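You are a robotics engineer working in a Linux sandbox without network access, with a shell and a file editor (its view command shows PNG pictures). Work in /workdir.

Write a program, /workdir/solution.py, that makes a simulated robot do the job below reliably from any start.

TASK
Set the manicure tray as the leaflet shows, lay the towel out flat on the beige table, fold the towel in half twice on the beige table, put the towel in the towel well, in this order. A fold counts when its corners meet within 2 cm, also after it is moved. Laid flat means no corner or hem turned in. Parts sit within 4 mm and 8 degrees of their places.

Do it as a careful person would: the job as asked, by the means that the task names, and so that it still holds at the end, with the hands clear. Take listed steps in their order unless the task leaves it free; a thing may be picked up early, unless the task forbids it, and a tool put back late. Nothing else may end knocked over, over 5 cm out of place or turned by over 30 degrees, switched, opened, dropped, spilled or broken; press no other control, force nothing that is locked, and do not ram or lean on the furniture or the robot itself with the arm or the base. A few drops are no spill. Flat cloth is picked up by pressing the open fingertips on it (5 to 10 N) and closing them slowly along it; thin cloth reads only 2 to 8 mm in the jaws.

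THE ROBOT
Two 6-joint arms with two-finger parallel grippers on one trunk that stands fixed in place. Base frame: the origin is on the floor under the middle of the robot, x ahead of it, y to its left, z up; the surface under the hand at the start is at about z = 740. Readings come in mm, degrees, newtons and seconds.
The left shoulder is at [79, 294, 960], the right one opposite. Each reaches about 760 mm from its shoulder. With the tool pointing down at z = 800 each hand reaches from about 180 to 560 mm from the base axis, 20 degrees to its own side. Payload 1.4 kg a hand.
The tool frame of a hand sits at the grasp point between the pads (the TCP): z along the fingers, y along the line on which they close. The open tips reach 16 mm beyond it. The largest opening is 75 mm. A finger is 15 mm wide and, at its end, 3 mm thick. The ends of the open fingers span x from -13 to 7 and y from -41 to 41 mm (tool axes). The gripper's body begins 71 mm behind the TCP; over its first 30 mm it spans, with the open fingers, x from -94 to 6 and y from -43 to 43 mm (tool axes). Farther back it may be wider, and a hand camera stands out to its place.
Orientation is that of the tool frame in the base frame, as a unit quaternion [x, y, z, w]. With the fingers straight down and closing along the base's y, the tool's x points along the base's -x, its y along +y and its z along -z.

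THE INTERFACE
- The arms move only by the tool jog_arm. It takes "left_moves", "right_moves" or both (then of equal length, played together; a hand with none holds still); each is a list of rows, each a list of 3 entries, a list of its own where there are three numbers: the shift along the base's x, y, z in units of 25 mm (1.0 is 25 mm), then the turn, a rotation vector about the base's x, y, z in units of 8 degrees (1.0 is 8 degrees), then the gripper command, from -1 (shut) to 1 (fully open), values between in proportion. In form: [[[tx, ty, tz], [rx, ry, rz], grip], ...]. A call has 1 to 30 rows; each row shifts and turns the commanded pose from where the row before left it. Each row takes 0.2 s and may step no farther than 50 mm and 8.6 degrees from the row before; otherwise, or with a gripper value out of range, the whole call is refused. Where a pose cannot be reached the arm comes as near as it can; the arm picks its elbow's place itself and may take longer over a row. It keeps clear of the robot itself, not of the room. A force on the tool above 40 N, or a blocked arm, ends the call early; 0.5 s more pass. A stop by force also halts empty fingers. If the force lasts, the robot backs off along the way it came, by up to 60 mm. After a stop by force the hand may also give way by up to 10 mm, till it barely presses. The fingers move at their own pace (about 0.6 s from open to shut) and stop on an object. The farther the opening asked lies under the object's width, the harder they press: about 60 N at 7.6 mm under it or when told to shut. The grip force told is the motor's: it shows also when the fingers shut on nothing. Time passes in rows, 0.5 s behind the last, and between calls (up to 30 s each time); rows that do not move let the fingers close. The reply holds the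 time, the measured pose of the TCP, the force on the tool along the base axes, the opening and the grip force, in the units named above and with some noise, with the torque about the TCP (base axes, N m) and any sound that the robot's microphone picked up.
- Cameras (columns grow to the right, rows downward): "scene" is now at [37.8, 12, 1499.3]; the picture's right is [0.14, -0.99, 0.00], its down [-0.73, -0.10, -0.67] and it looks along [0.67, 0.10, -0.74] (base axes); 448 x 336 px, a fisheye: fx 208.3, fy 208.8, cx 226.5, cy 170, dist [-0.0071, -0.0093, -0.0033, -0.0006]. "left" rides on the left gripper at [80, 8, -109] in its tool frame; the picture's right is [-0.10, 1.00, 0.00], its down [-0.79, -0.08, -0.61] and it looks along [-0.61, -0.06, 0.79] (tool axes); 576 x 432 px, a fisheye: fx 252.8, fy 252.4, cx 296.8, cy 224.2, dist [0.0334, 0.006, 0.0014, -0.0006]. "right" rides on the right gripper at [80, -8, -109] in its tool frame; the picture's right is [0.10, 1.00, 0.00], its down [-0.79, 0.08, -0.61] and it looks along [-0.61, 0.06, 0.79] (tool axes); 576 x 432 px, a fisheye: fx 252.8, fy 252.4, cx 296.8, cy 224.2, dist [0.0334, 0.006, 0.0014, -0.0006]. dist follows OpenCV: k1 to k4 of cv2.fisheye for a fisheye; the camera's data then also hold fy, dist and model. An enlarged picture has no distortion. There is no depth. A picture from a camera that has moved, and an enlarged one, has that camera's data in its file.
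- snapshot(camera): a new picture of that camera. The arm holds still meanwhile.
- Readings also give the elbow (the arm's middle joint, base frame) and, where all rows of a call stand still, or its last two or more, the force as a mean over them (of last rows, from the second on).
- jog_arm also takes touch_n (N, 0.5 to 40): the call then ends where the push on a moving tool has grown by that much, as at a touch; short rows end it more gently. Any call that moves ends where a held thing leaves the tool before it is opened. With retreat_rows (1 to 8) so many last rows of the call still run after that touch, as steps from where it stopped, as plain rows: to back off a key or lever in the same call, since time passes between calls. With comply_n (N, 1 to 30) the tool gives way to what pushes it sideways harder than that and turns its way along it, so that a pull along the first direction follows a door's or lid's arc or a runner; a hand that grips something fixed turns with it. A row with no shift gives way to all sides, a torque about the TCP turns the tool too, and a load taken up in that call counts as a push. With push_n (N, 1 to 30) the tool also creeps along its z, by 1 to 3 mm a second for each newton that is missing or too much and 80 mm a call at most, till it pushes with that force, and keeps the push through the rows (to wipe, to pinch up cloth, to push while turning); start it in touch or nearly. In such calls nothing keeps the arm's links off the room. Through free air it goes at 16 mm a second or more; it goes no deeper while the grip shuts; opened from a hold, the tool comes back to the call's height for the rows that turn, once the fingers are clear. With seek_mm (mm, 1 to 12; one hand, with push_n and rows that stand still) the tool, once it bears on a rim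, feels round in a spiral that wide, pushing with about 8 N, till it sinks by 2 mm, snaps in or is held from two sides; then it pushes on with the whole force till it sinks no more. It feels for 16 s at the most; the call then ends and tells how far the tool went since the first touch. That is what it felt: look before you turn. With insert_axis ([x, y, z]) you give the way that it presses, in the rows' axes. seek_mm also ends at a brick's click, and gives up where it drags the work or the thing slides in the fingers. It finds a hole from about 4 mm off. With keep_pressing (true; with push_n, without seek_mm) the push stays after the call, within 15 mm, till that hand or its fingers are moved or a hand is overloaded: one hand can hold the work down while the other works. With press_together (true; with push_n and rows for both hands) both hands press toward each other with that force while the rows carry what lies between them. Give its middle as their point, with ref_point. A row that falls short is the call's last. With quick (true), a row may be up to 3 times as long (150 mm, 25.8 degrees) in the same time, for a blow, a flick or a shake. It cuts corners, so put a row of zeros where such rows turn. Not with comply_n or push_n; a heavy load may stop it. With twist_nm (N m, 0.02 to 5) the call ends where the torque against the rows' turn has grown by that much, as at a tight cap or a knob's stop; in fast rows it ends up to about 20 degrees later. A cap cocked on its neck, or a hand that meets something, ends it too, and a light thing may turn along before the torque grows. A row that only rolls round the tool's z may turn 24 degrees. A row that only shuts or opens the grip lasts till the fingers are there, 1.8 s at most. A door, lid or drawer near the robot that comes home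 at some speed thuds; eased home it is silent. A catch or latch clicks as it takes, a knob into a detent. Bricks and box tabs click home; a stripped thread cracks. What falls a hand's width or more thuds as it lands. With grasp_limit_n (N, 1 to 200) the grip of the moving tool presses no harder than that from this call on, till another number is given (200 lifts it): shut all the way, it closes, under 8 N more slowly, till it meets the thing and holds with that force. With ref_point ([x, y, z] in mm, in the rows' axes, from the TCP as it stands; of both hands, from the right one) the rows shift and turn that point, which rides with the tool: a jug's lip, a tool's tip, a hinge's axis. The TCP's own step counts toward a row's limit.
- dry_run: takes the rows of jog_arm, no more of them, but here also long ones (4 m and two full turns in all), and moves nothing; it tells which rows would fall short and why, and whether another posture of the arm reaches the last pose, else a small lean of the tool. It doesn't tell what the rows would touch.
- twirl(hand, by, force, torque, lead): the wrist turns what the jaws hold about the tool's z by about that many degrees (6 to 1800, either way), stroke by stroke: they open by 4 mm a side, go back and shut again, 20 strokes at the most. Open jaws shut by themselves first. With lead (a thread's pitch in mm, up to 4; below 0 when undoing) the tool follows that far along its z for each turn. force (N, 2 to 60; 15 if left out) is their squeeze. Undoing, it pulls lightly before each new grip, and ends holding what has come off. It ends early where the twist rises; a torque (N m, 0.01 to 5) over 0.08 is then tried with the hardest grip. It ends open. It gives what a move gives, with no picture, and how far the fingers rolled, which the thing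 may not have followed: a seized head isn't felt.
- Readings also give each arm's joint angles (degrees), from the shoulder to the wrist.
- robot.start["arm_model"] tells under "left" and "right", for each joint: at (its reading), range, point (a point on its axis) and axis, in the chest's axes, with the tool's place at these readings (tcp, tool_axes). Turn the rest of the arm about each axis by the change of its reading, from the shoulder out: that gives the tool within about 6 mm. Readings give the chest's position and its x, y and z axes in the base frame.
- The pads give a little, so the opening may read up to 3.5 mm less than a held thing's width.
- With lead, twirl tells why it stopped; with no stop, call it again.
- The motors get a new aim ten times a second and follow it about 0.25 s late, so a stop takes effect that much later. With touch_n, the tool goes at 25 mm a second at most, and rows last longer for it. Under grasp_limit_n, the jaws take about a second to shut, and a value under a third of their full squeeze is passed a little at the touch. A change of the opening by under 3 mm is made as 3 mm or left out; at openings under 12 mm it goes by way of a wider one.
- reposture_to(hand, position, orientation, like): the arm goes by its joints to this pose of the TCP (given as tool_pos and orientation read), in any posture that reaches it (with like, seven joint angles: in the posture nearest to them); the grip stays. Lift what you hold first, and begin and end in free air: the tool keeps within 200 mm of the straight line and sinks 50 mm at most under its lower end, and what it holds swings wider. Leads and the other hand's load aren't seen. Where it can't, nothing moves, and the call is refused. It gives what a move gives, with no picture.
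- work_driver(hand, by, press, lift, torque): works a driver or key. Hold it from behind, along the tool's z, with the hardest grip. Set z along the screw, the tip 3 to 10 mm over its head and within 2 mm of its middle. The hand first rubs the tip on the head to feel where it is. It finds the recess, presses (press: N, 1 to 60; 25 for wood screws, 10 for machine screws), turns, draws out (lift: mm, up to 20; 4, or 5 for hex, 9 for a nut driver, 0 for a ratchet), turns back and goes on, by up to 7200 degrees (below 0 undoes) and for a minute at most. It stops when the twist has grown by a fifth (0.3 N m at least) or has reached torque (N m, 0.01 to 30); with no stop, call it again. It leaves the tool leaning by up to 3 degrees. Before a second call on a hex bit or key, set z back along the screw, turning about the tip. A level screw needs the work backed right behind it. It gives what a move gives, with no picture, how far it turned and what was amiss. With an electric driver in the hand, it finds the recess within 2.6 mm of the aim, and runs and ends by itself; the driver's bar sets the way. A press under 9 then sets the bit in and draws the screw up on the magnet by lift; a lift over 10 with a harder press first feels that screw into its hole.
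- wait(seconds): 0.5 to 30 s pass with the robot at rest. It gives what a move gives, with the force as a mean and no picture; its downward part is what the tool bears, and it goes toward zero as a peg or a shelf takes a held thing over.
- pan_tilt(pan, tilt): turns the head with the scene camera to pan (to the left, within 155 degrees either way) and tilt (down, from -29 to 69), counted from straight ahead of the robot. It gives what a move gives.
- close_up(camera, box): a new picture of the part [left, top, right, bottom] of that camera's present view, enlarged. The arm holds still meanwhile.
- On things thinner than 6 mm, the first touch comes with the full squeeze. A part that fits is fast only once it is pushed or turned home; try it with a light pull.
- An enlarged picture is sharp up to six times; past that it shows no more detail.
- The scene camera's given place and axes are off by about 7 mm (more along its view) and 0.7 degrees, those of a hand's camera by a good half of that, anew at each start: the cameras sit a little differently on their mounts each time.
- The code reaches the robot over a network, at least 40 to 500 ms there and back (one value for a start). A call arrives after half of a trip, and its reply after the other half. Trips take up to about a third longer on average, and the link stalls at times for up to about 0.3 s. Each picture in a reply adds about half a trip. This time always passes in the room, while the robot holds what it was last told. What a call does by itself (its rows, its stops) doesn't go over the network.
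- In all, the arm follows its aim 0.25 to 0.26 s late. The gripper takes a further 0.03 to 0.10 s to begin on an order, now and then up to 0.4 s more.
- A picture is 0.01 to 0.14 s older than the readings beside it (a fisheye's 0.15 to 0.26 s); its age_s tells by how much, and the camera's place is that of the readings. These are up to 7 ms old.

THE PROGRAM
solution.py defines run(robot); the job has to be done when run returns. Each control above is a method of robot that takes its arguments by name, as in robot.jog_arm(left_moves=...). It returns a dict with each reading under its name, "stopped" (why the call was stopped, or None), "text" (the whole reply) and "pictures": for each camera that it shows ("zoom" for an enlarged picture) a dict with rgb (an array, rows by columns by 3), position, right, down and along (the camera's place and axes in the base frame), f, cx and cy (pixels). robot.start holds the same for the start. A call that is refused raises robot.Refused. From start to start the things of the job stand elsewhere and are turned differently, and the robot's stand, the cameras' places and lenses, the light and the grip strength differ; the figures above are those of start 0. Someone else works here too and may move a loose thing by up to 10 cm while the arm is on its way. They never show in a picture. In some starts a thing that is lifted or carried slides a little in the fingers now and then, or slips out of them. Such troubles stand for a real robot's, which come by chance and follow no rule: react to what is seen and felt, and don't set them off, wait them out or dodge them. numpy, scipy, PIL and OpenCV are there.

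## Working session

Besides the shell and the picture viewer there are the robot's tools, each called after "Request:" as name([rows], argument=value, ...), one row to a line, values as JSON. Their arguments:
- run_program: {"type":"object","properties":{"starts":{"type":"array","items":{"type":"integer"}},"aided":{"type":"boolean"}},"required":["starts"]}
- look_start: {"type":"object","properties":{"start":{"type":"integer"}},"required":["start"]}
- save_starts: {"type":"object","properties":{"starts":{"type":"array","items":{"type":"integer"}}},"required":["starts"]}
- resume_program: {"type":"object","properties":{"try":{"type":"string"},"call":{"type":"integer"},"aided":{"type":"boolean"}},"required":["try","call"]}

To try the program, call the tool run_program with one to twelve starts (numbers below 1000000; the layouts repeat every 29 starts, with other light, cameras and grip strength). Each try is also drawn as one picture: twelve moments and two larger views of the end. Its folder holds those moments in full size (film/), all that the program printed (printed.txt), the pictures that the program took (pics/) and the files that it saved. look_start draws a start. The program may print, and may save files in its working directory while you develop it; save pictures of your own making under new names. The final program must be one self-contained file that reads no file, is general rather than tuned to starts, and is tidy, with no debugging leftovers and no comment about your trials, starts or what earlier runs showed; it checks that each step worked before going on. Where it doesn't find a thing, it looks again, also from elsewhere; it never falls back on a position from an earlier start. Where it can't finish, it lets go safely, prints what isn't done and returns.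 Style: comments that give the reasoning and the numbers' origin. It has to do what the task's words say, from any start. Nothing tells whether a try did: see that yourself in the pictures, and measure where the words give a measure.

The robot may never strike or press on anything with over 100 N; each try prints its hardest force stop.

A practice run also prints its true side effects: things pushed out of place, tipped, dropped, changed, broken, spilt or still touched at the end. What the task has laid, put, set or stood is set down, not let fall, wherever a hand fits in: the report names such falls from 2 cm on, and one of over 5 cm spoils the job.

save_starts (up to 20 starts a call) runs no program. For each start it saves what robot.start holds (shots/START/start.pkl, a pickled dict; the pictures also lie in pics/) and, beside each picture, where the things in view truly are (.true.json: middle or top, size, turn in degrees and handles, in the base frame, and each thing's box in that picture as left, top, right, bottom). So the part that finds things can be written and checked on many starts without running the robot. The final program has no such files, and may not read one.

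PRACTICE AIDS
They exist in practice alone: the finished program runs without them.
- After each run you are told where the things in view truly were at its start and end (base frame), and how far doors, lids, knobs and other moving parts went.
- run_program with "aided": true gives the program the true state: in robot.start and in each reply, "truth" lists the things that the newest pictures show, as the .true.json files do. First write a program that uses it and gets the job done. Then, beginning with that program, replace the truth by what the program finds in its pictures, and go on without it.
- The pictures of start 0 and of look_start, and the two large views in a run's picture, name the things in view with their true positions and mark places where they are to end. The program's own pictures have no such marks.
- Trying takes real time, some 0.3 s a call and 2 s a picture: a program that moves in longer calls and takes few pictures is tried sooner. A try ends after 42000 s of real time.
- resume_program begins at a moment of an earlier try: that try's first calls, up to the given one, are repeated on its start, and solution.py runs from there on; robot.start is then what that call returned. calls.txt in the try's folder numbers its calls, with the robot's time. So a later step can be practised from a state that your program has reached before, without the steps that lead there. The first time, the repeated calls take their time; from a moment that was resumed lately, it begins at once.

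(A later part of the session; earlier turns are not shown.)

```bash
cd /workdir && ls -la . src tools runs && cat src/a_geom.py src/b_cam.py
```

```text
.:
total 100
drwxr-xr-x  9 agent agent  4096 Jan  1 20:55 .
drwxr-xr-x 22 root  root   4096 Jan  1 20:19 ..
-rw-r--r--  1 agent agent  1869 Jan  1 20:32 exp1.py
-rw-r--r--  1 agent agent  2503 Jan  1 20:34 exp2.py
-rw-r--r--  1 agent agent  2252 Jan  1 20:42 exp3.py
-rw-r--r--  1 agent agent  1043 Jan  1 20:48 exp4.py
-rw-r--r--  1 agent agent   555 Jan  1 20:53 exp5.py
-rw-r--r--  1 agent agent   764 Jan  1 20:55 exp6.py
drwxr-xr-x  2 agent agent  4096 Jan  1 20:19 pics
drwxr-xr-x 14 agent agent  4096 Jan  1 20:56 runs
drwxr-xr-x 34 agent agent  4096 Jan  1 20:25 shots
-rw-r--r--  1 agent agent 37228 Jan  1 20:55 solution.py
drwxr-xr-x  2 agent agent  4096 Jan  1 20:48 src
drwxr-xr-x  3 agent agent  4096 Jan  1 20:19 start0
drwxr-xr-x  2 agent agent  4096 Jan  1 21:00 tools
drwxr-xr-x  2 agent agent  4096 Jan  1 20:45 v

runs:
total 56
drwxr-xr-x 14 agent agent 4096 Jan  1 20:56 .
drwxr-xr-x  9 agent agent 4096 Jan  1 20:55 ..
drwxr-xr-x  3 agent agent 4096 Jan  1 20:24 002_start1
drwxr-xr-x  4 agent agent 4096 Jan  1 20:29 004_start0
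drwxr-xr-x  4 agent agent 4096 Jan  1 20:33 005_start0
drwxr-xr-x  4 agent agent 4096 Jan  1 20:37 006_start0
drwxr-xr-x  4 agent agent 4096 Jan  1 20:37 006_start29
drwxr-xr-x  4 agent agent 4096 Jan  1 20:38 006_start58
drwxr-xr-x  4 agent agent 4096 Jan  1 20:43 007_start4
drwxr-xr-x  4 agent agent 4096 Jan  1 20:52 008_start0
drwxr-xr-x  4 agent agent 4096 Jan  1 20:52 008_start19
drwxr-xr-x  4 agent agent 4096 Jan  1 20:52 008_start4
drwxr-xr-x  4 agent agent 4096 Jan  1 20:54 009_start0
drwxr-xr-x  4 agent agent 4096 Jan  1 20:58 010_start0

src:
total 52
drwxr-xr-x 2 agent agent 4096 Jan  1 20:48 .
drwxr-xr-x 9 agent agent 4096 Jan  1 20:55 ..
-rw-r--r-- 1 agent agent 3808 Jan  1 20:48 a_geom.py
-rw-r--r-- 1 agent agent 2036 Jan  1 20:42 b_cam.py
-rw-r--r-- 1 agent agent 2587 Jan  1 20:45 c_edges.py
-rw-r--r-- 1 agent agent 6548 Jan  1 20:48 d_tray.py
-rw-r--r-- 1 agent agent 9450 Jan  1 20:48 e_arm.py
-rw-r--r-- 1 agent agent 9508 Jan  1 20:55 f_rig.py

tools:
total 80
drwxr-xr-x 2 agent agent 4096 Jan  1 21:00 .
drwxr-xr-x 9 agent agent 4096 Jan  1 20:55 ..
-rw-r--r-- 1 agent agent  401 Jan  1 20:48 build.py
-rw-r--r-- 1 agent agent  910 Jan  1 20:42 common.py
-rw-r--r-- 1 agent agent 2515 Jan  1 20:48 dev.py
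-rw-r--r-- 1 agent agent  837 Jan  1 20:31 kin0.py
-rw-r--r-- 1 agent agent  333 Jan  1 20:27 ls.py
-rw-r--r-- 1 agent agent  429 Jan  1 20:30 mont.py
-rw-r--r-- 1 agent agent  779 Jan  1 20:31 t1.py
-rw-r--r-- 1 agent agent  978 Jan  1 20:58 t10.py
-rw-r--r-- 1 agent agent 2607 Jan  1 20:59 t11.py
-rw-r--r-- 1 agent agent 1618 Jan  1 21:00 t12.py
-rw-r--r-- 1 agent agent  664 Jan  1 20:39 t2.py
-rw-r--r-- 1 agent agent  673 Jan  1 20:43 t3.py
-rw-r--r-- 1 agent agent  890 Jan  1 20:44 t4.py
-rw-r--r-- 1 agent agent  869 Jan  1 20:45 t5.py
-rw-r--r-- 1 agent agent 2307 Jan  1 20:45 t6.py
-rw-r--r-- 1 agent agent 1789 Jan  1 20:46 t7.py
-rw-r--r-- 1 agent agent  972 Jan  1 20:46 t8.py
-rw-r--r-- 1 agent agent  764 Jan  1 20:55 t9.py
import math
import time

import cv2
import numpy as np
from scipy import ndimage, optimize
from scipy.spatial.transform import Rotation

TABLE_Z = 740.0
UP = np.array([0.0, 0.0, 1.0])
DOWN_TOOL = np.diag([-1.0, 1.0, -1.0])      # fingers down, closing along the base's y


def unit(v):
    v = np.asarray(v, float)
    return v / (np.linalg.norm(v) + 1e-12)


def rot(vec):
    """Rotation matrix of a rotation vector in radians."""
    return cv2.Rodrigues(np.asarray(vec, float).reshape(3, 1))[0]


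def rotvec(R):
    return Rotation.from_matrix(R).as_rotvec()


def rx(deg):
    c, s = math.cos(math.radians(deg)), math.sin(math.radians(deg))
    return np.array([[1, 0, 0], [0, c, -s], [0, s, c]])


def ry(deg):
    c, s = math.cos(math.radians(deg)), math.sin(math.radians(deg))
    return np.array([[c, 0, s], [0, 1, 0], [-s, 0, c]])


def rz(deg):
    c, s = math.cos(math.radians(deg)), math.sin(math.radians(deg))
    return np.array([[c, -s, 0], [s, c, 0], [0, 0, 1]])


def wrap(deg, period=360.0):
    return (deg + period / 2) % period - period / 2


def tool_R(yaw=0.0, pitch=0.0, roll=0.0):
    """Tool axes: fingers down, tipped outward by pitch and sideways by roll, then turned by yaw."""
    return rz(yaw) @ ry(-pitch) @ rx(roll) @ DOWN_TOOL


# Link lengths and joint ranges are those of robot.start["arm_model"], moved to
# the posture in which the upper arm stands upright and the tool points down.
SIDE = {"left": 1.0, "right": -1.0}
UPPER_ARM = 264.0
FOREARM = np.array([245.0, 0.0, 60.0])
WRIST_DROP = 74.0
TCP_FROM_WRIST = np.array([44.0, 0.0, 166.3])
JOINT_LOW = np.array([-148.0, -88.0, -88.0, -178.0, -88.0, -118.0])
JOINT_HIGH = np.array([148.0, 118.0, 85.0, -2.0, 88.0, 118.0])


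def joints_of(hand, reading):
    """Six angles about the base's own axes from the seven that are read."""
    s = SIDE[hand]
    return np.array([-s * reading[0], reading[1], reading[3] - 90, reading[4] - 90,
                     s * (reading[5] - 90), s * reading[6]])


def forward(hand, q, links=False):
    R = rz(q[0])
    shoulder = np.array([60.0, 300.0 * SIDE[hand], 960.0]) + R[:, 0] * 20.0
    R = R @ ry(q[1])
    elbow = shoulder + R[:, 2] * UPPER_ARM
    R = R @ ry(q[2])
    pitch_joint = elbow + R @ FOREARM
    R = R @ ry(q[3])
    wrist = pitch_joint - R[:, 2] * WRIST_DROP
    R = R @ rx(q[4]) @ rz(q[5]) @ DOWN_TOOL
    p = wrist + R @ TCP_FROM_WRIST
    return (p, R, [shoulder, elbow, pitch_joint, wrist]) if links else (p, R)


def inverse(hand, p, R):
    """Joint angles (elbow up) for a tool pose, or None if it lies too far away."""
    w = p - R @ TCP_FROM_WRIST - np.array([60.0, 300.0 * SIDE[hand], 960.0])
    q1 = math.degrees(math.atan2(w[1], w[0]))
    M = rz(-q1) @ R @ DOWN_TOOL
    q5 = math.degrees(math.asin(max(-1.0, min(1.0, -M[1, 2]))))
    pitch = math.atan2(M[0, 2], M[2, 2])
    q6 = math.degrees(math.atan2(M[1, 0], M[1, 1]))
    r = math.hypot(w[0], w[1]) - 20.0 + WRIST_DROP * math.sin(pitch)
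    z = w[2] + WRIST_DROP * math.cos(pitch)
    fore, d = math.hypot(FOREARM[0], FOREARM[2]), math.hypot(r, z)
    c = (d * d - UPPER_ARM ** 2 - fore ** 2) / (2 * UPPER_ARM * fore)
    if abs(c) > 1:
        return None
    bend = math.acos(c)
    q2 = math.degrees(math.atan2(r, z) - math.atan2(fore * math.sin(bend), UPPER_ARM + fore * c))
    q3 = math.degrees(bend - math.atan2(FOREARM[0], FOREARM[2]))
    return np.array([q1, q2, q3, math.degrees(pitch) - q2 - q3, q5, q6])


def joint_margin(q):
    """Degrees to the nearest joint limit; a nearly straight elbow counts as one."""
    bend = q[2] + math.degrees(math.atan2(FOREARM[0], FOREARM[2]))
    return float(min((q - JOINT_LOW).min(), (JOINT_HIGH - q).min(), (bend - 14.0) / 2))


def reach_margin(hand, p, R):
    q = inverse(hand, p, R)
    return -90.0 if q is None else joint_margin(q)


class View:
    """One picture with its camera: maps between pixels and the base frame."""

    def __init__(self, pic):
        self.rgb = np.asarray(pic["rgb"])
        self.p = np.array(pic["position"], float)
        u, _, vt = np.linalg.svd(np.column_stack([pic["right"], pic["down"], pic["along"]]))
        self.R = u @ vt
        self.f = np.array([pic["f"], pic.get("fy", pic["f"])], float)
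        self.c = np.array([pic["cx"], pic["cy"]], float)
        self.dist = np.array(pic["dist"], float) if pic.get("model") == "fisheye" else None

    def _bend(self, theta):
        t2, k = theta * theta, self.dist
        return theta * (1 + t2 * (k[0] + t2 * (k[1] + t2 * (k[2] + t2 * k[3]))))

    def pixels(self, X):
        """Pixels of points given in the camera's own axes."""
        if self.dist is None:
            return X[..., :2] / np.maximum(X[..., 2:], 1e-3) * self.f + self.c
        r = np.hypot(X[..., 0], X[..., 1]) + 1e-9
        theta = np.minimum(np.arctan2(r, X[..., 2]), 1.6)
        return X[..., :2] * (self._bend(theta) / r)[..., None] * self.f + self.c

    def project(self, P):
        return self.pixels((np.asarray(P, float) - self.p) @ self.R)

    def own_rays(self, px):
        m = (np.asarray(px, float) - self.c) / self.f
        r = np.linalg.norm(m, axis=-1, keepdims=True) + 1e-9
        theta = np.arctan(r) if self.dist is None else r.copy()
        if self.dist is not None:
            for _ in range(8):
                theta = np.minimum(theta + r - self._bend(theta), 1.6)
        return np.concatenate([m / r * np.sin(theta), np.cos(theta)], -1)

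    def rays(self, px):
        return self.own_rays(px) @ self.R.T

    def on_plane(self, px, z):
        d = self.rays(px)
        return self.p + d * ((z - self.p[2]) / np.minimum(d[..., 2], -1e-3))[..., None]

    def inside(self, px, border=2):
        h, w = self.rgb.shape[:2]
        return ((px[..., 0] >= border) & (px[..., 0] <= w - 1 - border)
                & (px[..., 1] >= border) & (px[..., 1] <= h - 1 - border))
```

```bash
cd /workdir && cat src/c_edges.py src/d_tray.py
```

```text
def log_colour(rgb):
    """In log colour a change of light or of colour cast is only an offset."""
    return np.log(np.asarray(rgb, np.float32) + 6.0)


def sample(image, px):
    px = np.asarray(px, np.float32)
    flat = px.reshape(-1, 2)
    pad = -len(flat) % 256                     # cv2.remap takes no very long rows
    grid = np.vstack([flat, np.zeros((pad, 2), np.float32)]).reshape(-1, 256, 2)
    out = cv2.remap(image, grid, None, cv2.INTER_LINEAR, borderMode=cv2.BORDER_REPLICATE)
    return out.reshape(len(flat) + pad, -1)[:len(flat)].reshape(px.shape[:-1] + image.shape[2:])


def edge_normals(view, X, along, out):
    """Pixels and outward unit normals of edge points (all in the camera's axes)."""
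    px = view.pixels(X)
    t = view.pixels(X + 0.3 * along) - px
    n = np.stack([t[:, 1], -t[:, 0]], 1)
    n /= np.linalg.norm(n, axis=1, keepdims=True) + 1e-9
    side = ((view.pixels(X + 0.3 * out) - px) * n).sum(1)
    return px, n * np.where(side < 0, -1, 1)[:, None]


def profiles(image, px, n, reach, step=0.5):
    """Colour along each normal, averaged over three lines side by side."""
    s = np.arange(-reach, reach + 0.01, step)
    t = np.stack([-n[:, 1], n[:, 0]], 1)
    line = px[:, None] + s[None, :, None] * n[:, None]
    return s, sum(sample(image, line + k * t[:, None]) for k in (-1.0, 0.0, 1.0)) / 3


def best_peaks(s, score):
    """Place (finer than a step) and height of each row's highest inner peak."""
    peak = (score[:, 1:-1] >= score[:, :-2]) & (score[:, 1:-1] > score[:, 2:])
    k = np.where(peak, score[:, 1:-1], -1).argmax(1) + 1
    i = np.arange(len(k))
    a, b, c = score[i, k - 1], score[i, k], score[i, k + 1]
    shift = np.clip(0.5 * (a - c) / np.minimum(a - 2 * b + c, -1e-9), -0.5, 0.5)
    return s[k] + shift * (s[1] - s[0]), np.where(peak[i, k - 1], b, 0.0)


def robust_step(J, r, w, prior_info, prior_off, scale):
    """Gauss-Newton step with Cauchy weights, so that stray edges count little."""
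    d = np.zeros(J.shape[1])
    for k in range(6):
        e = r - J @ d
        c = scale * (2.0 if k < 2 else 1.0)
        ww = w / (1 + (e / c) ** 2) ** 2
        H = J.T @ (J * ww[:, None])
        d = np.linalg.solve(H + prior_info, J.T @ (ww * r) - prior_info @ prior_off)
    return d, H, r - J @ d


def pose_jacobian(view, X, n, centre):
    """Change of the edges along their normals for a small shift and a turn about centre."""
    px = view.pixels(X)
    g = np.stack([((view.pixels(X + 0.05 * e) - px) * n).sum(1) / 0.05 for e in np.eye(3)], 1)
    return np.hstack([g, np.cross(X - centre, g)])


# The tray in its own axes (origin on the table under its middle, the holes
# toward +y), measured in rectified close-ups: x, y, half width, half length
# (None for a round hole). Which part goes where is the leaflet's "from above".
TRAY_HALF = np.array([115.0, 155.0])
TRAY_TOP, TRAY_FLOOR = 24.0, 6.0
WELL_CENTRE, WELL_HALF = np.array([0.0, -62.0]), np.array([109.0, 87.0])
HOLES = {
    "lotion": (-82.0, 122.0, 19.0, None), "cleanser": (-18.0, 122.0, 16.0, None),
    "block": (38.0, 122.0, 13.7, 13.7), "file": (90.0, 122.0, 9.2, 3.2),
    "cup": (-76.0, 60.0, 24.5, None), "jar": (-10.0, 60.0, 21.0, None),
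    "pot": (46.0, 60.0, 14.8, None), "pusher": (94.0, 60.0, 7.0, None)}


def outline(x, y, a, b, gap=4.0):
    """Points on a circle or a rectangle, with their outward directions."""
    if b is None:
        t = np.linspace(0, 2 * np.pi, int(2 * np.pi * a / gap) + 6, endpoint=False)
        n = np.stack([np.cos(t), np.sin(t)], 1)
        return np.array([x, y]) + a * n, n
    pts, out = [], []
    for nx, ny in ((1, 0), (-1, 0), (0, 1), (0, -1)):
        half = b if nx else a
        k = int(2 * half / gap) + 1
        s = (np.arange(k) + 0.5) / k * 2 * (half - 1) - (half - 1)
        pts.append(np.array([x + nx * a, y + ny * b]) + s[:, None] * [abs(ny), abs(nx)])
        out.append(np.tile([nx, ny], (k, 1)))
    return np.vstack(pts), np.vstack(out).astype(float)


def tray_edges(eye, filled=()):
    """Edge points of the tray seen from eye (tray axes), outward directions, and
    whether each is on the outside (wood against table) or a rim (dark against lit)."""
    shapes = [outline(*h) for name, h in HOLES.items() if name not in filled]
    shapes.append(outline(*WELL_CENTRE, *WELL_HALF, gap=8.0))
    rims = sum(len(p) for p, _ in shapes)
    shapes.append(outline(0.0, 0.0, *TRAY_HALF, gap=8.0))
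    p, n = np.vstack([p for p, _ in shapes]), np.vstack([n for _, n in shapes])
    outside = np.arange(len(p)) >= rims
    wall_in_view = outside & (((eye[:2] - p) * n).sum(1) > 0)
    return np.c_[p, np.where(wall_in_view, 0.0, TRAY_TOP)], np.c_[n, np.zeros(len(n))], outside


def warmth(log_rgb):
    return log_rgb[..., 0] - log_rgb[..., 2]


class TrayFit:
    """Pose of the tray in a camera's axes (X = R @ P + t), fitted to its edges."""

    def __init__(self, view, R, t, filled=()):
        self.view, self.R, self.t, self.filled = view, R, t, filled
        self.image = cv2.GaussianBlur(log_colour(view.rgb), (0, 0), 0.6)
        top = np.array([[x, y, TRAY_TOP] for x in range(-100, 101, 10) for y in (-110, -60, -10, 92)])
        px = view.pixels(top @ R.T + t)
        colours = sample(self.image, px[view.inside(px)]) if view.inside(px).any() else np.zeros((1, 3))
        self.wood = np.percentile(warmth(colours), 70)
        self.share, self.count, self.info, self.rms = 0.0, 0, np.zeros((6, 6)), 9.0

    def _edges(self):
        P, N, outside = tray_edges(-self.R.T @ self.t, self.filled)
        X = P @ self.R.T + self.t
        px, n = edge_normals(self.view, X, np.cross(N, UP) @ self.R.T, N @ self.R.T)
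        ok = self.view.inside(px, 4) & (X[:, 2] > 0.45 * np.linalg.norm(X, axis=1))
        return P[ok], X[ok], px[ok], n[ok], outside[ok]

    def _scores(self, px, n, outside, reach, width=2):
        s, c = profiles(self.image, px, n, reach + width * 0.5 + 0.5)
        inner, outer = c[:, :-2 * width], c[:, 2 * width:]
        d = outer - inner
        wood_in = warmth(inner) > self.wood - 0.27
        wood_out = warmth(outer) > self.wood - 0.27
        lit = outer.mean(2) > 3.6
        # Steps of plain brightness: those of its logarithm peak on an edge's dark side.
        light = np.exp(c.mean(2))
        step = (light[:, 2 * width:] - light[:, :-2 * width]) / light.mean(1, keepdims=True)
        rim = step * (wood_in & wood_out & lit)
        side = np.minimum(-1.5 * warmth(d), 1.0) * (wood_in & lit & (np.abs(outer[..., 1] - outer[..., 0] + 0.1) < 0.25))
        return s[width:-width], np.where(outside[:, None], side, rim), wood_in | wood_out

    def search(self, degrees):
        """Coarse start: try turns of the camera, which is what the arm's readings miss most."""
        P, X, px, n, outside = self._edges()
        if len(P) < 30:
            return self
        blur = cv2.GaussianBlur(self.image, (0, 0), 2.0 * self.view.f[0] / 250)
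        wood = cv2.erode((warmth(self.image) > self.wood - 0.45).astype(np.float32), np.ones((5, 5)))
        maps = [blur.mean(2), -1.5 * warmth(blur)]
        grad = [np.dstack([cv2.Sobel(m, cv2.CV_32F, 1, 0), cv2.Sobel(m, cv2.CV_32F, 0, 1)]) for m in maps]
        grad[0] *= wood[..., None]
        steps = np.arange(-degrees, degrees + 0.1, 0.75)
        best = -1e9
        for roll in np.arange(-degrees, degrees + 0.1, 2.0):
            turns = np.array([rz(roll) @ rx(a) @ ry(b) for a in steps for b in steps])
            q = self.view.pixels(np.einsum("kij,nj->kni", turns, X[::2]))
            g = np.where(outside[::2, None], sample(grad[1], q), sample(grad[0], q))
            score = (np.clip((g * n[::2]).sum(2), -0.1, 0.4) * self.view.inside(q)).sum(1)
            if score.max() > best:
                best, turn = score.max(), turns[score.argmax()]
        self.R, self.t = turn @ self.R, turn @ self.t
        return self

    def refine(self, reaches=(9, 6, 4, 3, 2, 2)):
        # The prior is weak (30 mm, 6 degrees); it only holds what the edges leave open.
        prior = np.diag([1 / 30.0 ** 2] * 3 + [1 / 0.1 ** 2] * 3)
        moved = np.zeros(6)
        for reach in reaches:
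            P, X, px, n, outside = self._edges()
            if len(P) < 30:
                return self
            s, score, woody = self._scores(px, n, outside, reach)
            off, strength = best_peaks(s, score * np.exp(-0.3 * (s / reach) ** 2))
            ok = strength > 0.07
            if ok.sum() < 25:
                return self
            J = pose_jacobian(self.view, X, n, np.zeros(3))
            w = np.clip(strength[ok] / 0.25, 0, 1) * np.where(outside[ok], 0.5, 1.0)
            d, H, e = robust_step(J[ok], off[ok], w, prior, moved, max(1.0, reach / 2))
            moved += d
            self.R, self.t = rot(d[3:]) @ self.R, rot(d[3:]) @ self.t + d[:3]
        good = np.abs(e) < 1.0
        self.count, self.info = int(good.sum()), H
        self.share = self.count / max(1, woody.any(1).sum())
        self.rms = float(np.sqrt(np.mean(e[good] ** 2))) if good.any() else 9.0
        self.found = (P[ok], px[ok] + off[ok, None] * n[ok], n[ok], e, outside[ok])
        return self
```

```bash
cd /workdir && cat src/e_arm.py src/f_rig.py tools/dev.py tools/build.py tools/common.py
```

```text
class Trouble(Exception):
    """A step did not work; the caller looks again and retries, or gives up."""


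def between(a, b, t):
    """The pose a fraction t of the way from pose a to pose b."""
    return a[0] + (b[0] - a[0]) * t, rot(rotvec(b[1] @ a[1].T) * t) @ a[1]


def pose_gap(a, b):
    return np.linalg.norm(b[0] - a[0]), math.degrees(np.linalg.norm(rotvec(b[1] @ a[1].T)))


def line(poses, step, turn=6.0):
    """Poses along straight lines through the given ones, one for each row of 0.2 s."""
    out = []
    for a, b in zip(poses[:-1], poses[1:]):
        mm, deg = pose_gap(a, b)
        n = int(max(mm / step, deg / turn)) + 1
        out += [between(a, b, (i + 1) / n) for i in range(n)]
    return out


# Friction leaves each joint about this many degrees behind its command.
FRICTION_LAG = np.array([0.25, 1.1, 0.9, 0.7, 0.85, 0.85])
# Corrections of an arm, all found anew from pictures of the tray: joint zeros,
# play, joint scale, the camera's shift and turn on its mount. With their spread:
CORRECTION_START = np.array([0.0] * 6 + [-0.13] * 6 + [0.0] * 12)
CORRECTION_SPREAD = np.array([3.0] * 6 + [0.08] * 6 + [0.004] * 6 + [3.5] * 3 + [0.35] * 3)
USUAL_JOINTS = np.array([0.0, 35.0, 0.0, -40.0, 0.0, 0.0])


def corrected_joints(q, lean, fix):
    return q + fix[:6] + fix[6:12] * lean + fix[12:18] * (q - USUAL_JOINTS)


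class Arm:
    """Moves one arm through true poses, making up for its reading errors and its friction."""

    def __init__(self, robot, hand):
        self.robot, self.hand = robot, hand
        self.fix = CORRECTION_START.copy()
        self.grip = 1.0
        self.command = self._read_pose(robot.start)
        self.lead = np.zeros(6)                 # how far the command runs ahead of each joint
        self._take(robot.start)
        view = View(robot.start["pictures"][hand])
        p, R = self.command
        self.mount = R.T @ (view.p - p), R.T @ view.R

    def _read_pose(self, reply):
        return (np.array(reply[self.hand + "_tool_pos"], float),
                Rotation.from_quat(reply[self.hand + "_orientation"]).as_matrix())

    def _joints(self, pose, reply=None):
        q = inverse(self.hand, *pose)
        return q if q is not None or reply is None else joints_of(self.hand, reply[self.hand + "_joint angles"])

    def _take(self, reply):
        self.q = self._joints(self._read_pose(reply), reply)
        self.lag = self._joints(self.command, reply) - self.q
        self.opening = float(reply[self.hand + "_opening"])
        self.force = np.array(reply.get(self.hand + "_mean force", reply[self.hand + "_contact_force"]), float)
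        self.stopped = reply.get("stopped")

    @property
    def lean(self):
        """Which way each joint's play is taken up, from -1 to 1."""
        return np.clip(self.lag / (0.6 * FRICTION_LAG), -1, 1)

    def joints(self):
        return corrected_joints(self.q, self.lean, self.fix)

    def pose(self):
        return forward(self.hand, self.joints())

    def camera_in_tool(self, fix=None):
        fix = self.fix if fix is None else fix
        return self.mount[0] + fix[18:21], rot(np.radians(fix[21:24])) @ self.mount[1]

    def _to_reading(self, q_true, lean):
        return q_true - (corrected_joints(q_true, lean, self.fix) - q_true)

    def margin(self, p, R):
        """Degrees left to the nearest joint limit at a true pose."""
        q = inverse(self.hand, p, R)
        return -90.0 if q is None else joint_margin(self._to_reading(q, 0.0))

    def _send(self, commands, grips, **options):
        """Plays commanded joint angles as rows. Returns False if the robot stopped early."""
        rows, poses = [], [self.command]
        for q, grip in zip(commands, grips):
            for pose in line([poses[-1], forward(self.hand, q)], 48.0, 8.3):
                rows.append([((pose[0] - poses[-1][0]) / 25).tolist(),
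                             (np.degrees(rotvec(pose[1] @ poses[-1][1].T)) / 8).tolist(), float(grip)])
                poses.append(pose)
        for k in range(0, len(rows), 30):
            reply = self.robot.jog_arm(**{self.hand + "_moves": rows[k:k + 30]}, **options)
            last = min(k + 30, len(rows))
            self.command, self.grip = poses[last], rows[last - 1][2]
            self._take(reply)
            if self.stopped:
                self._resume(reply)
                return False
        return True

    def _resume(self, reply):
        """After a stop the command is not known; give the present pose as a new one."""
        why = self.stopped
        print("The", self.hand, "arm stopped:", why)
        self.command = self._read_pose(reply)
        try:
            reply = self.robot.reposture_to(hand=self.hand, position=self.command[0].tolist(),
                                            orientation=list(reply[self.hand + "_orientation"]),
                                            like=list(reply[self.hand + "_joint angles"]))
        except self.robot.Refused:
            pass
        self._take(reply)
        self.stopped = why

    def play(self, joints, grips=None, still=1, **options):
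        """Goes through true joint angles, each joint led by most of its friction lag."""
        commands, last, lead = [], self.joints(), self.lead.copy()
        for q in joints:
            moving = np.abs(q - last) > 0.04
            lead = np.where(moving, 0.8 * FRICTION_LAG * np.sign(q - last), lead)
            last = np.where(moving, q, last)
            commands.append(self._to_reading(q, lead / FRICTION_LAG) + lead)
        self.lead = lead
        grips = [self.grip] * len(commands) if grips is None else list(grips)
        return self._send(commands + commands[-1:] * still, grips + grips[-1:] * still, **options)

    def through(self, poses, step=25.0, turn=6.0, grip=None, still=1, **options):
        """Straight lines from where the tool is through true poses; step is mm a row."""
        joints = [inverse(self.hand, *pose) for pose in line([self.pose()] + list(poses), step, turn)]
        if any(q is None or joint_margin(self._to_reading(q, 0.0)) < -4 for q in joints):
            raise Trouble("a pose on the way is out of reach")
        return self.play(joints, None if grip is None else [grip] * len(joints), still, **options)

    def swing(self, corners, grip=None, step=35.0):
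        """Goes through true joint angles on straight lines in joint space, easing in and out."""
        joints, last = [], self.joints()
        for q in corners:
            mm, deg = pose_gap(forward(self.hand, last), forward(self.hand, q))
            n = int(1.3 * max(mm / step, deg / 7.0, np.abs(q - last).max() / 8.0)) + 1
            t = np.arange(1, n + 1) / n
            joints += [last + (q - last) * (k - 0.08 * math.sin(2 * math.pi * k)) for k in t]
            last = q
        return self.play(joints, None if grip is None else [grip] * len(joints))

    def settle(self, p, R, mm=0.8, tries=5):
        """Brings the tool at rest to a true pose in free air, joint by joint."""
        want = inverse(self.hand, p, R)
        if want is None:
            raise Trouble("a pose is out of reach")
        for _ in range(tries):
            far, deg = pose_gap(self.pose(), (p, R))
            if far < mm and deg < 0.6 * mm:
                break
            miss = want - self.joints()
            # A joint that is already pulled the right way needs only the missing
            # angle; one that has to turn back must cross its dead band first.
            pulled = self.lag * np.sign(miss) > 0.6 * FRICTION_LAG
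            lead = np.where(pulled, self.lag, 0.8 * FRICTION_LAG * np.sign(miss))
            there = np.abs(miss) < np.array([0.05, 0.05, 0.06, 0.12, 0.15, 0.25])
            self.lead = np.where(there, 0.7 * self.lag, lead)
            if not self._send([self.q + np.where(there, 0.0, miss) + self.lead] * 2, [self.grip] * 2):
                break
        return pose_gap(self.pose(), (p, R))[0]

    def jaws(self, opening, rows=2, **options):
        """Sets the opening in mm while the arm holds still."""
        self.grip = float(np.clip(opening / 37.5 - 1, -1, 1))
        still = [[[0, 0, 0], [0, 0, 0], self.grip]] * rows
        self._take(self.robot.jog_arm(**{self.hand + "_moves": still}, **options))
        return self.opening

    def _placed(self, pic):
        view = View(pic)
        p, R = self.pose()
        mount_p, mount_R = self.camera_in_tool()
        view.p, view.R = p + R @ mount_p, R @ mount_R
        return view

    def look(self):
        """A picture from the hand's camera, with the camera's corrected place."""
        return self._placed(self.robot.snapshot(camera=self.hand)["pictures"][self.hand])

    def look_closely(self, view, points, border=12):
        """An enlarged picture of the part of a view that holds these points."""
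        box = box_around(view, points, border, 96)
        return self._placed(self.robot.close_up(camera=self.hand, box=box)["pictures"]["zoom"])


def box_around(view, points, border, least):
    """A square box inside the picture; least is the side at which enlarging stays sharp."""
    px = view.project(points)
    low, high = px.min(0), px.max(0)
    size = np.array(view.rgb.shape[1::-1], float)
    half = min(max((high - low).max() / 2 + border, least / 2), size.min() / 2 - 1)
    middle = np.clip((low + high) / 2, half, size - half - 1)
    return [int(round(v)) for v in np.r_[middle - half, middle + half]]


def tray_pose(place):
    """Axes and origin of the tray from its x, y and turn."""
    return rz(place[2]), np.array([place[0], place[1], TABLE_Z])


def fit_tray(view, place, filled=(), search=0.0):
    R, p = tray_pose(place)
    fit = TrayFit(view, view.R.T @ R, view.R.T @ (p - view.p), filled)
    return (fit.search(search) if search else fit).refine()


def tray_place(fit):
    """The x, y and turn of the tray that a fit stands for."""
    R, p = fit.view.R @ fit.R, fit.view.p + fit.view.R @ fit.t
    return np.array([p[0], p[1], math.degrees(math.atan2(R[1, 0], R[0, 0]))])


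class Plan:
    """A picture redrawn from straight above, true for things at height z."""

    def __init__(self, view, low, high, z, mm=1.0):
        self.low, self.mm = np.array(low, float), mm
        x, y = np.meshgrid(np.arange(low[0], high[0], mm), np.arange(low[1], high[1], mm))
        self.xy = np.dstack([x, y])
        px = view.project(np.dstack([x, y, np.full_like(x, z)]))
        self.seen = view.inside(px)
        self.rgb = cv2.remap(view.rgb, px.astype(np.float32), None, cv2.INTER_LINEAR)

    def to_mm(self, px):
        return self.low + np.asarray(px, float) * self.mm

    def to_px(self, xy):
        return (np.asarray(xy, float)[..., :2] - self.low) / self.mm


class Rig:
    """Both arms and the head camera, brought to one frame by pictures of the tray."""

    def __init__(self, robot):
        self.robot = robot
        self.arms = {hand: Arm(robot, hand) for hand in SIDE}
        self.head_fix = np.zeros(3), np.eye(3)
        self.tray = None
        self.wide = None

    def rest_joints(self, hand):
        """Raised and drawn back, where the arm hides nothing from the head camera."""
        return np.array([0.0, -45.0, 5.0, -35.0, 0.0, 0.0])

    def _head_view(self, pic):
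        view = View(pic)
        view.p, view.R = view.p + view.R @ self.head_fix[0], view.R @ self.head_fix[1]
        return view

    def overview(self):
        self.wide = self._head_view(self.robot.snapshot(camera="scene")["pictures"]["scene"])
        return self.wide

    def close_view(self, points, border=4):
        box = box_around(self.wide, points, border, 74)
        return self._head_view(self.robot.close_up(camera="scene", box=box)["pictures"]["zoom"])

    def table_colour(self):
        """Log colour of the bare table: the commonest colour in front of the robot."""
        plan = Plan(self.wide, (270, -600), (600, 400), TABLE_Z, 6.0)
        colours = log_colour(plan.rgb[plan.seen])
        chroma = colours[:, :2] - colours[:, 1:]
        near = np.linalg.norm(chroma[::10, None] - chroma[None], axis=2) < 0.05
        return np.median(colours[near[near.sum(1).argmax()]], 0)

    def tray_corners(self, place=None):
        R, p = tray_pose(self.tray if place is None else place)
        return np.array([[a * TRAY_HALF[0], b * TRAY_HALF[1], TRAY_TOP]
                         for a, b in ((-1, -1), (1, -1), (1, 1), (-1, 1))]) @ R.T + p

    def find_tray(self, filled=()):
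        """Finds the tray anywhere on the table from the head; returns its fit."""
        self.overview()
        plan = Plan(self.wide, (150, -500), (800, 450), TABLE_Z + TRAY_TOP, 4.0)
        c = log_colour(plan.rgb) - self.table_colour()
        # Wood is 0.33 warmer than the table; everything else here is cooler or far redder.
        wood = (np.abs(warmth(c) - 0.42) < 0.25) & (np.abs(c[..., 0] - c[..., 1] - 0.15) < 0.2)
        wood = wood.astype(np.float32)
        grid = np.dstack(np.meshgrid(np.arange(-55, 56), np.arange(-55, 56))) * plan.mm
        best = -1e9
        for turn in range(0, 180, 3):
            beyond = (np.abs(grid @ rz(turn)[:2, :2]) - TRAY_HALF).max(2)
            score = cv2.filter2D(wood, -1, (beyond < 0) - 1.0 * ((beyond > 4) & (beyond < 24)))
            if score.max() > best:
                best = score.max()
                place = np.r_[plan.to_mm(np.unravel_index(score.argmax(), score.shape)[::-1]), turn]
        view = self.close_view(self.tray_corners(place))
        fits = [fit_tray(view, place + [0, 0, flip + d], filled).refine((14, 9, 6, 4, 3, 2, 2))
                for flip in (0, 180) for d in (-3, 0, 3)]
        fit = max(fits, key=lambda f: f.count)
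        if fit.share < 0.55 or fit.count < 180:
            raise Trouble("the tray is not in view")
        return fit

    def survey_poses(self, hand):
        """Varied poses, well above everything, from which the hand camera sees the tray."""
        rng, side, found = np.random.default_rng(0), SIDE[hand], []
        for _ in range(900):
            p = np.array([rng.uniform(230, 480), self.tray[1] + side * rng.uniform(-40, 260), rng.uniform(915, 960)])
            heading = math.degrees(math.atan2(p[1] - 300 * side, p[0] - 60))
            R = tool_R(heading, rng.uniform(-15, 30), rng.uniform(-20, 20)) @ rz(rng.uniform(-90, 90))
            mount_p, mount_R = self.arms[hand].mount
            eye = p + R @ mount_p
            seen = (self.tray_corners() - eye) @ R @ mount_R
            # In the camera's axes the gripper hides what lies below the picture's middle.
            across, down = np.degrees(np.arctan2(seen[:, :2], seen[:, 2:])).T
            if (reach_margin(hand, p, R) > 6 and eye[2] > 960 and max(eye[1], p[1], (p - R @ TCP_FROM_WRIST)[1]) < 300 and np.abs(across).max() < 62
                    and down.min() > -52 and down.mean() < -8):
                found.append(inverse(hand, p, R))
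        if len(found) < 10:
            raise Trouble("the tray cannot be seen from the %s hand" % hand)
        found, chosen = np.array(found), [0]
        scaled = found / found.std(0)
        while len(chosen) < 10:
            chosen.append(int(np.linalg.norm(scaled[:, None] - scaled[chosen], axis=2).min(1).argmax()))
        tour, left = [self.arms[hand].joints()], [found[i] for i in chosen]
        while left:
            tour.append(left.pop(int(np.argmin([np.linalg.norm(q - tour[-1]) for q in left]))))
        return tour[1:]

    def _solve(self, samples):
        """Least squares for the tray's place and both arms' corrections."""
        hands, n = list(SIDE), len(CORRECTION_START)

        def misfit(x):
            tray_R, tray_p = tray_pose(x[:3])
            out = [(x[:3] - self.tray) / [15.0, 15.0, 1.5]]
            fixes = {hand: x[3 + i * n:3 + (i + 1) * n] for i, hand in enumerate(hands)}
            out += [(fix - CORRECTION_START) / CORRECTION_SPREAD for fix in fixes.values()]
            for hand, q, lean, fit_R, fit_t in samples:
                p, R = forward(hand, corrected_joints(q, lean, fixes[hand]))
                mount_p, mount_R = self.arms[hand].camera_in_tool(fixes[hand])
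                seen_R = tray_R @ fit_R.T @ mount_R.T
                seen_p = tray_p - tray_R @ fit_R.T @ fit_t - seen_R @ mount_p
                # One picture tells the tool's pose to about 1 mm and 0.2 degrees.
                turn = seen_R @ R.T
                out += [p - seen_p, np.degrees((turn - turn.T)[[2, 0, 1], [1, 2, 0]] / 2) / 0.2]
            return np.concatenate(out)

        start = np.concatenate([self.tray] + [self.arms[hand].fix for hand in hands])
        result = optimize.least_squares(misfit, start, loss="soft_l1", f_scale=2.0, max_nfev=25, x_scale="jac")
        self.tray = result.x[:3]
        for i, hand in enumerate(hands):
            self.arms[hand].fix = result.x[3 + i * n:3 + (i + 1) * n]
        return np.linalg.norm(result.fun[3 + 2 * n:].reshape(-1, 6)[:, :3], axis=1)

    def _fix_head(self, fit):
        """Shifts and turns the head camera on its mount so that it sees the tray where it is."""
        view = fit.view
        R, p = tray_pose(self.tray)
        given_R, given_t = view.R.T @ R, view.R.T @ (p - view.p)
        turn = rotvec(fit.R @ given_R.T)
        seen = np.r_[fit.t - rot(turn) @ given_t, turn]
        # The mount is off by about 7 mm and 0.7 degrees; edges err together, hence the 0.1.
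        prior = np.diag([1 / 7.0 ** 2] * 3 + [1 / 0.012 ** 2] * 3)
        d = np.linalg.solve(0.1 * fit.info + prior, 0.1 * fit.info @ seen)
        shift, turn = -rot(d[3:]).T @ d[:3], rot(d[3:]).T
        self.head_fix = self.head_fix[0] + self.head_fix[1] @ shift, self.head_fix[1] @ turn

    def go_rest(self, hand):
        self.arms[hand].swing([self.rest_joints(hand)])

    def calibrate(self):
        self.robot.pan_tilt(pan=0, tilt=60)
        for hand in SIDE:
            self.go_rest(hand)
        for _ in range(3):
            before = self.tray = tray_place(self.find_tray())
            samples = []
            for hand, arm in self.arms.items():
                for q in self.survey_poses(hand):
                    arm.swing([q])
                    arm.jaws(75, rows=2)
                    fit = fit_tray(arm.look(), before, search=7.0)
                    if fit.share > 0.65 and fit.count > 170:
                        samples.append((hand, arm.q, arm.lean, fit.R, fit.t))
                self.go_rest(hand)
            fit = self.find_tray()
            moved = np.abs(wrap(tray_place(fit) - before)) > [3.0, 3.0, 0.7]
            enough = all(sum(s[0] == hand for s in samples) >= 6 for hand in SIDE)
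            if enough and not moved.any():
                misses = self._solve(samples)
                self._fix_head(fit)
                print("DBG calib", len(samples), np.round(misses, 1), self.tray, before)
                self.overview()
                return
        raise Trouble("the cameras could not be set against the tray")


# ---- development only
import pickle, base64, sys
np.set_printoptions(precision=1, suppress=True, linewidth=170)
class Counted:
    def __init__(s, robot, n=0):
        s._r = robot; s.n = n; s.start = robot.start; s.Refused = robot.Refused; s.truth = {}; s.t=0
        s._note(robot.start)
    def _note(s, r):
        for t in (r.get('truth') or []): s.truth[t['name']] = t
        s.t = r.get('time_s', s.t)
    def __getattr__(s, name):
        if name.startswith('_'): raise AttributeError(name)
        def f(**kw):
            s.n += 1
            r = getattr(s._r, name)(**kw); s._note(r); s.last = r
            return r
        return f
class _P(pickle.Pickler):
    def persistent_id(s, o): return 'robot' if isinstance(o, Counted) else None
    def reducer_override(s, o):
        if type(o).__module__ not in ('builtins', 'numpy') and not isinstance(o, type) and type(o).__name__ in globals() and hasattr(o, '__dict__'):
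            return (str, ('',)) if False else NotImplemented
        return NotImplemented
def flat(o, memo):
    if isinstance(o, Counted): return ('@robot',)
    if id(o) in memo: return ('@ref', id(o))
    if type(o).__name__ in globals() and hasattr(o, '__dict__'):
        memo[id(o)] = o
        return ('@obj', type(o).__name__, id(o), {k: flat(v, memo) for k, v in o.__dict__.items()})
    if isinstance(o, dict): return {k: flat(v, memo) for k, v in o.items()}
    if isinstance(o, list): return [flat(v, memo) for v in o]
    if isinstance(o, tuple): return ('@tup', [flat(v, memo) for v in o])
    return o
def unflat(o, robot, memo):
    if isinstance(o, tuple):
        if o[0] == '@robot': return robot
        if o[0] == '@ref': return memo[o[1]]
        if o[0] == '@tup': return tuple(unflat(v, robot, memo) for v in o[1])
        x = object.__new__(globals()[o[1]]); memo[o[2]] = x
        for k, v in o[3].items(): x.__dict__[k] = unflat(v, robot, memo)
        return x
    if isinstance(o, dict): return {k: unflat(v, robot, memo) for k, v in o.items()}
    if isinstance(o, list): return [unflat(v, robot, memo) for v in o]
    return o
def checkpoint(robot, name, obj):
    pickle.dump((robot.n, flat(obj, {})), open('ck_%s.pkl' % name, 'wb'))
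    print('CK', name, 'call', robot.n, 't', robot.t)
def restore(robot):
    import zlib
    n, o = pickle.loads(zlib.decompress(base64.b64decode(STATE)))
    robot.n = n
    return unflat(o, robot, {})
_log = open('log.txt', 'w')
_print = print
def print(*a, **k):
    _print(*a, **k, file=_log); _log.flush()
import sys,glob,zlib,base64
# build.py experiment.py [checkpoint.pkl]
s=''.join(open(f).read() for f in sorted(glob.glob('/workdir/src/[a-y]_*.py')))+open('/workdir/tools/dev.py').read()
s+='\nSTATE=%r\n'%(base64.b64encode(zlib.compress(open(sys.argv[2],'rb').read())) if len(sys.argv)>2 else None)
s+=open(sys.argv[1]).read()
compile(s,'solution.py','exec')
open('/workdir/solution.py','w').write(s)
import sys,pickle,json,glob,os
for f in sorted(glob.glob('/workdir/src/[a-y]_*.py')): exec(compile(open(f).read(),f,'exec'))
np.set_printoptions(precision=2,suppress=True,linewidth=170)
from PIL import Image
def loadpic(png):
    d=json.load(open(png[:-4]+'.json')); d['rgb']=np.array(Image.open(png).convert('RGB')); return d
def save(name,img): Image.fromarray(np.ascontiguousarray(img).astype(np.uint8)).save('/workdir/v/'+name+'.png')
def truth(s):
    th={}
    for c in ['scene','left','right']:
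        for t in json.load(open(f'/workdir/shots/{s%29}/pics/000_{c}.true.json'))['things']: th[t['name']]=t
    return th
def montage(ims,nc):
    h=max(i.shape[0] for i in ims); w=max(i.shape[1] for i in ims)
    W=np.zeros((h*((len(ims)+nc-1)//nc),w*nc,3),np.uint8)
    for k,i in enumerate(ims): W[h*(k//nc):h*(k//nc)+i.shape[0],w*(k%nc):w*(k%nc)+i.shape[1]]=i if i.ndim==3 else i[...,None]
    return W
```

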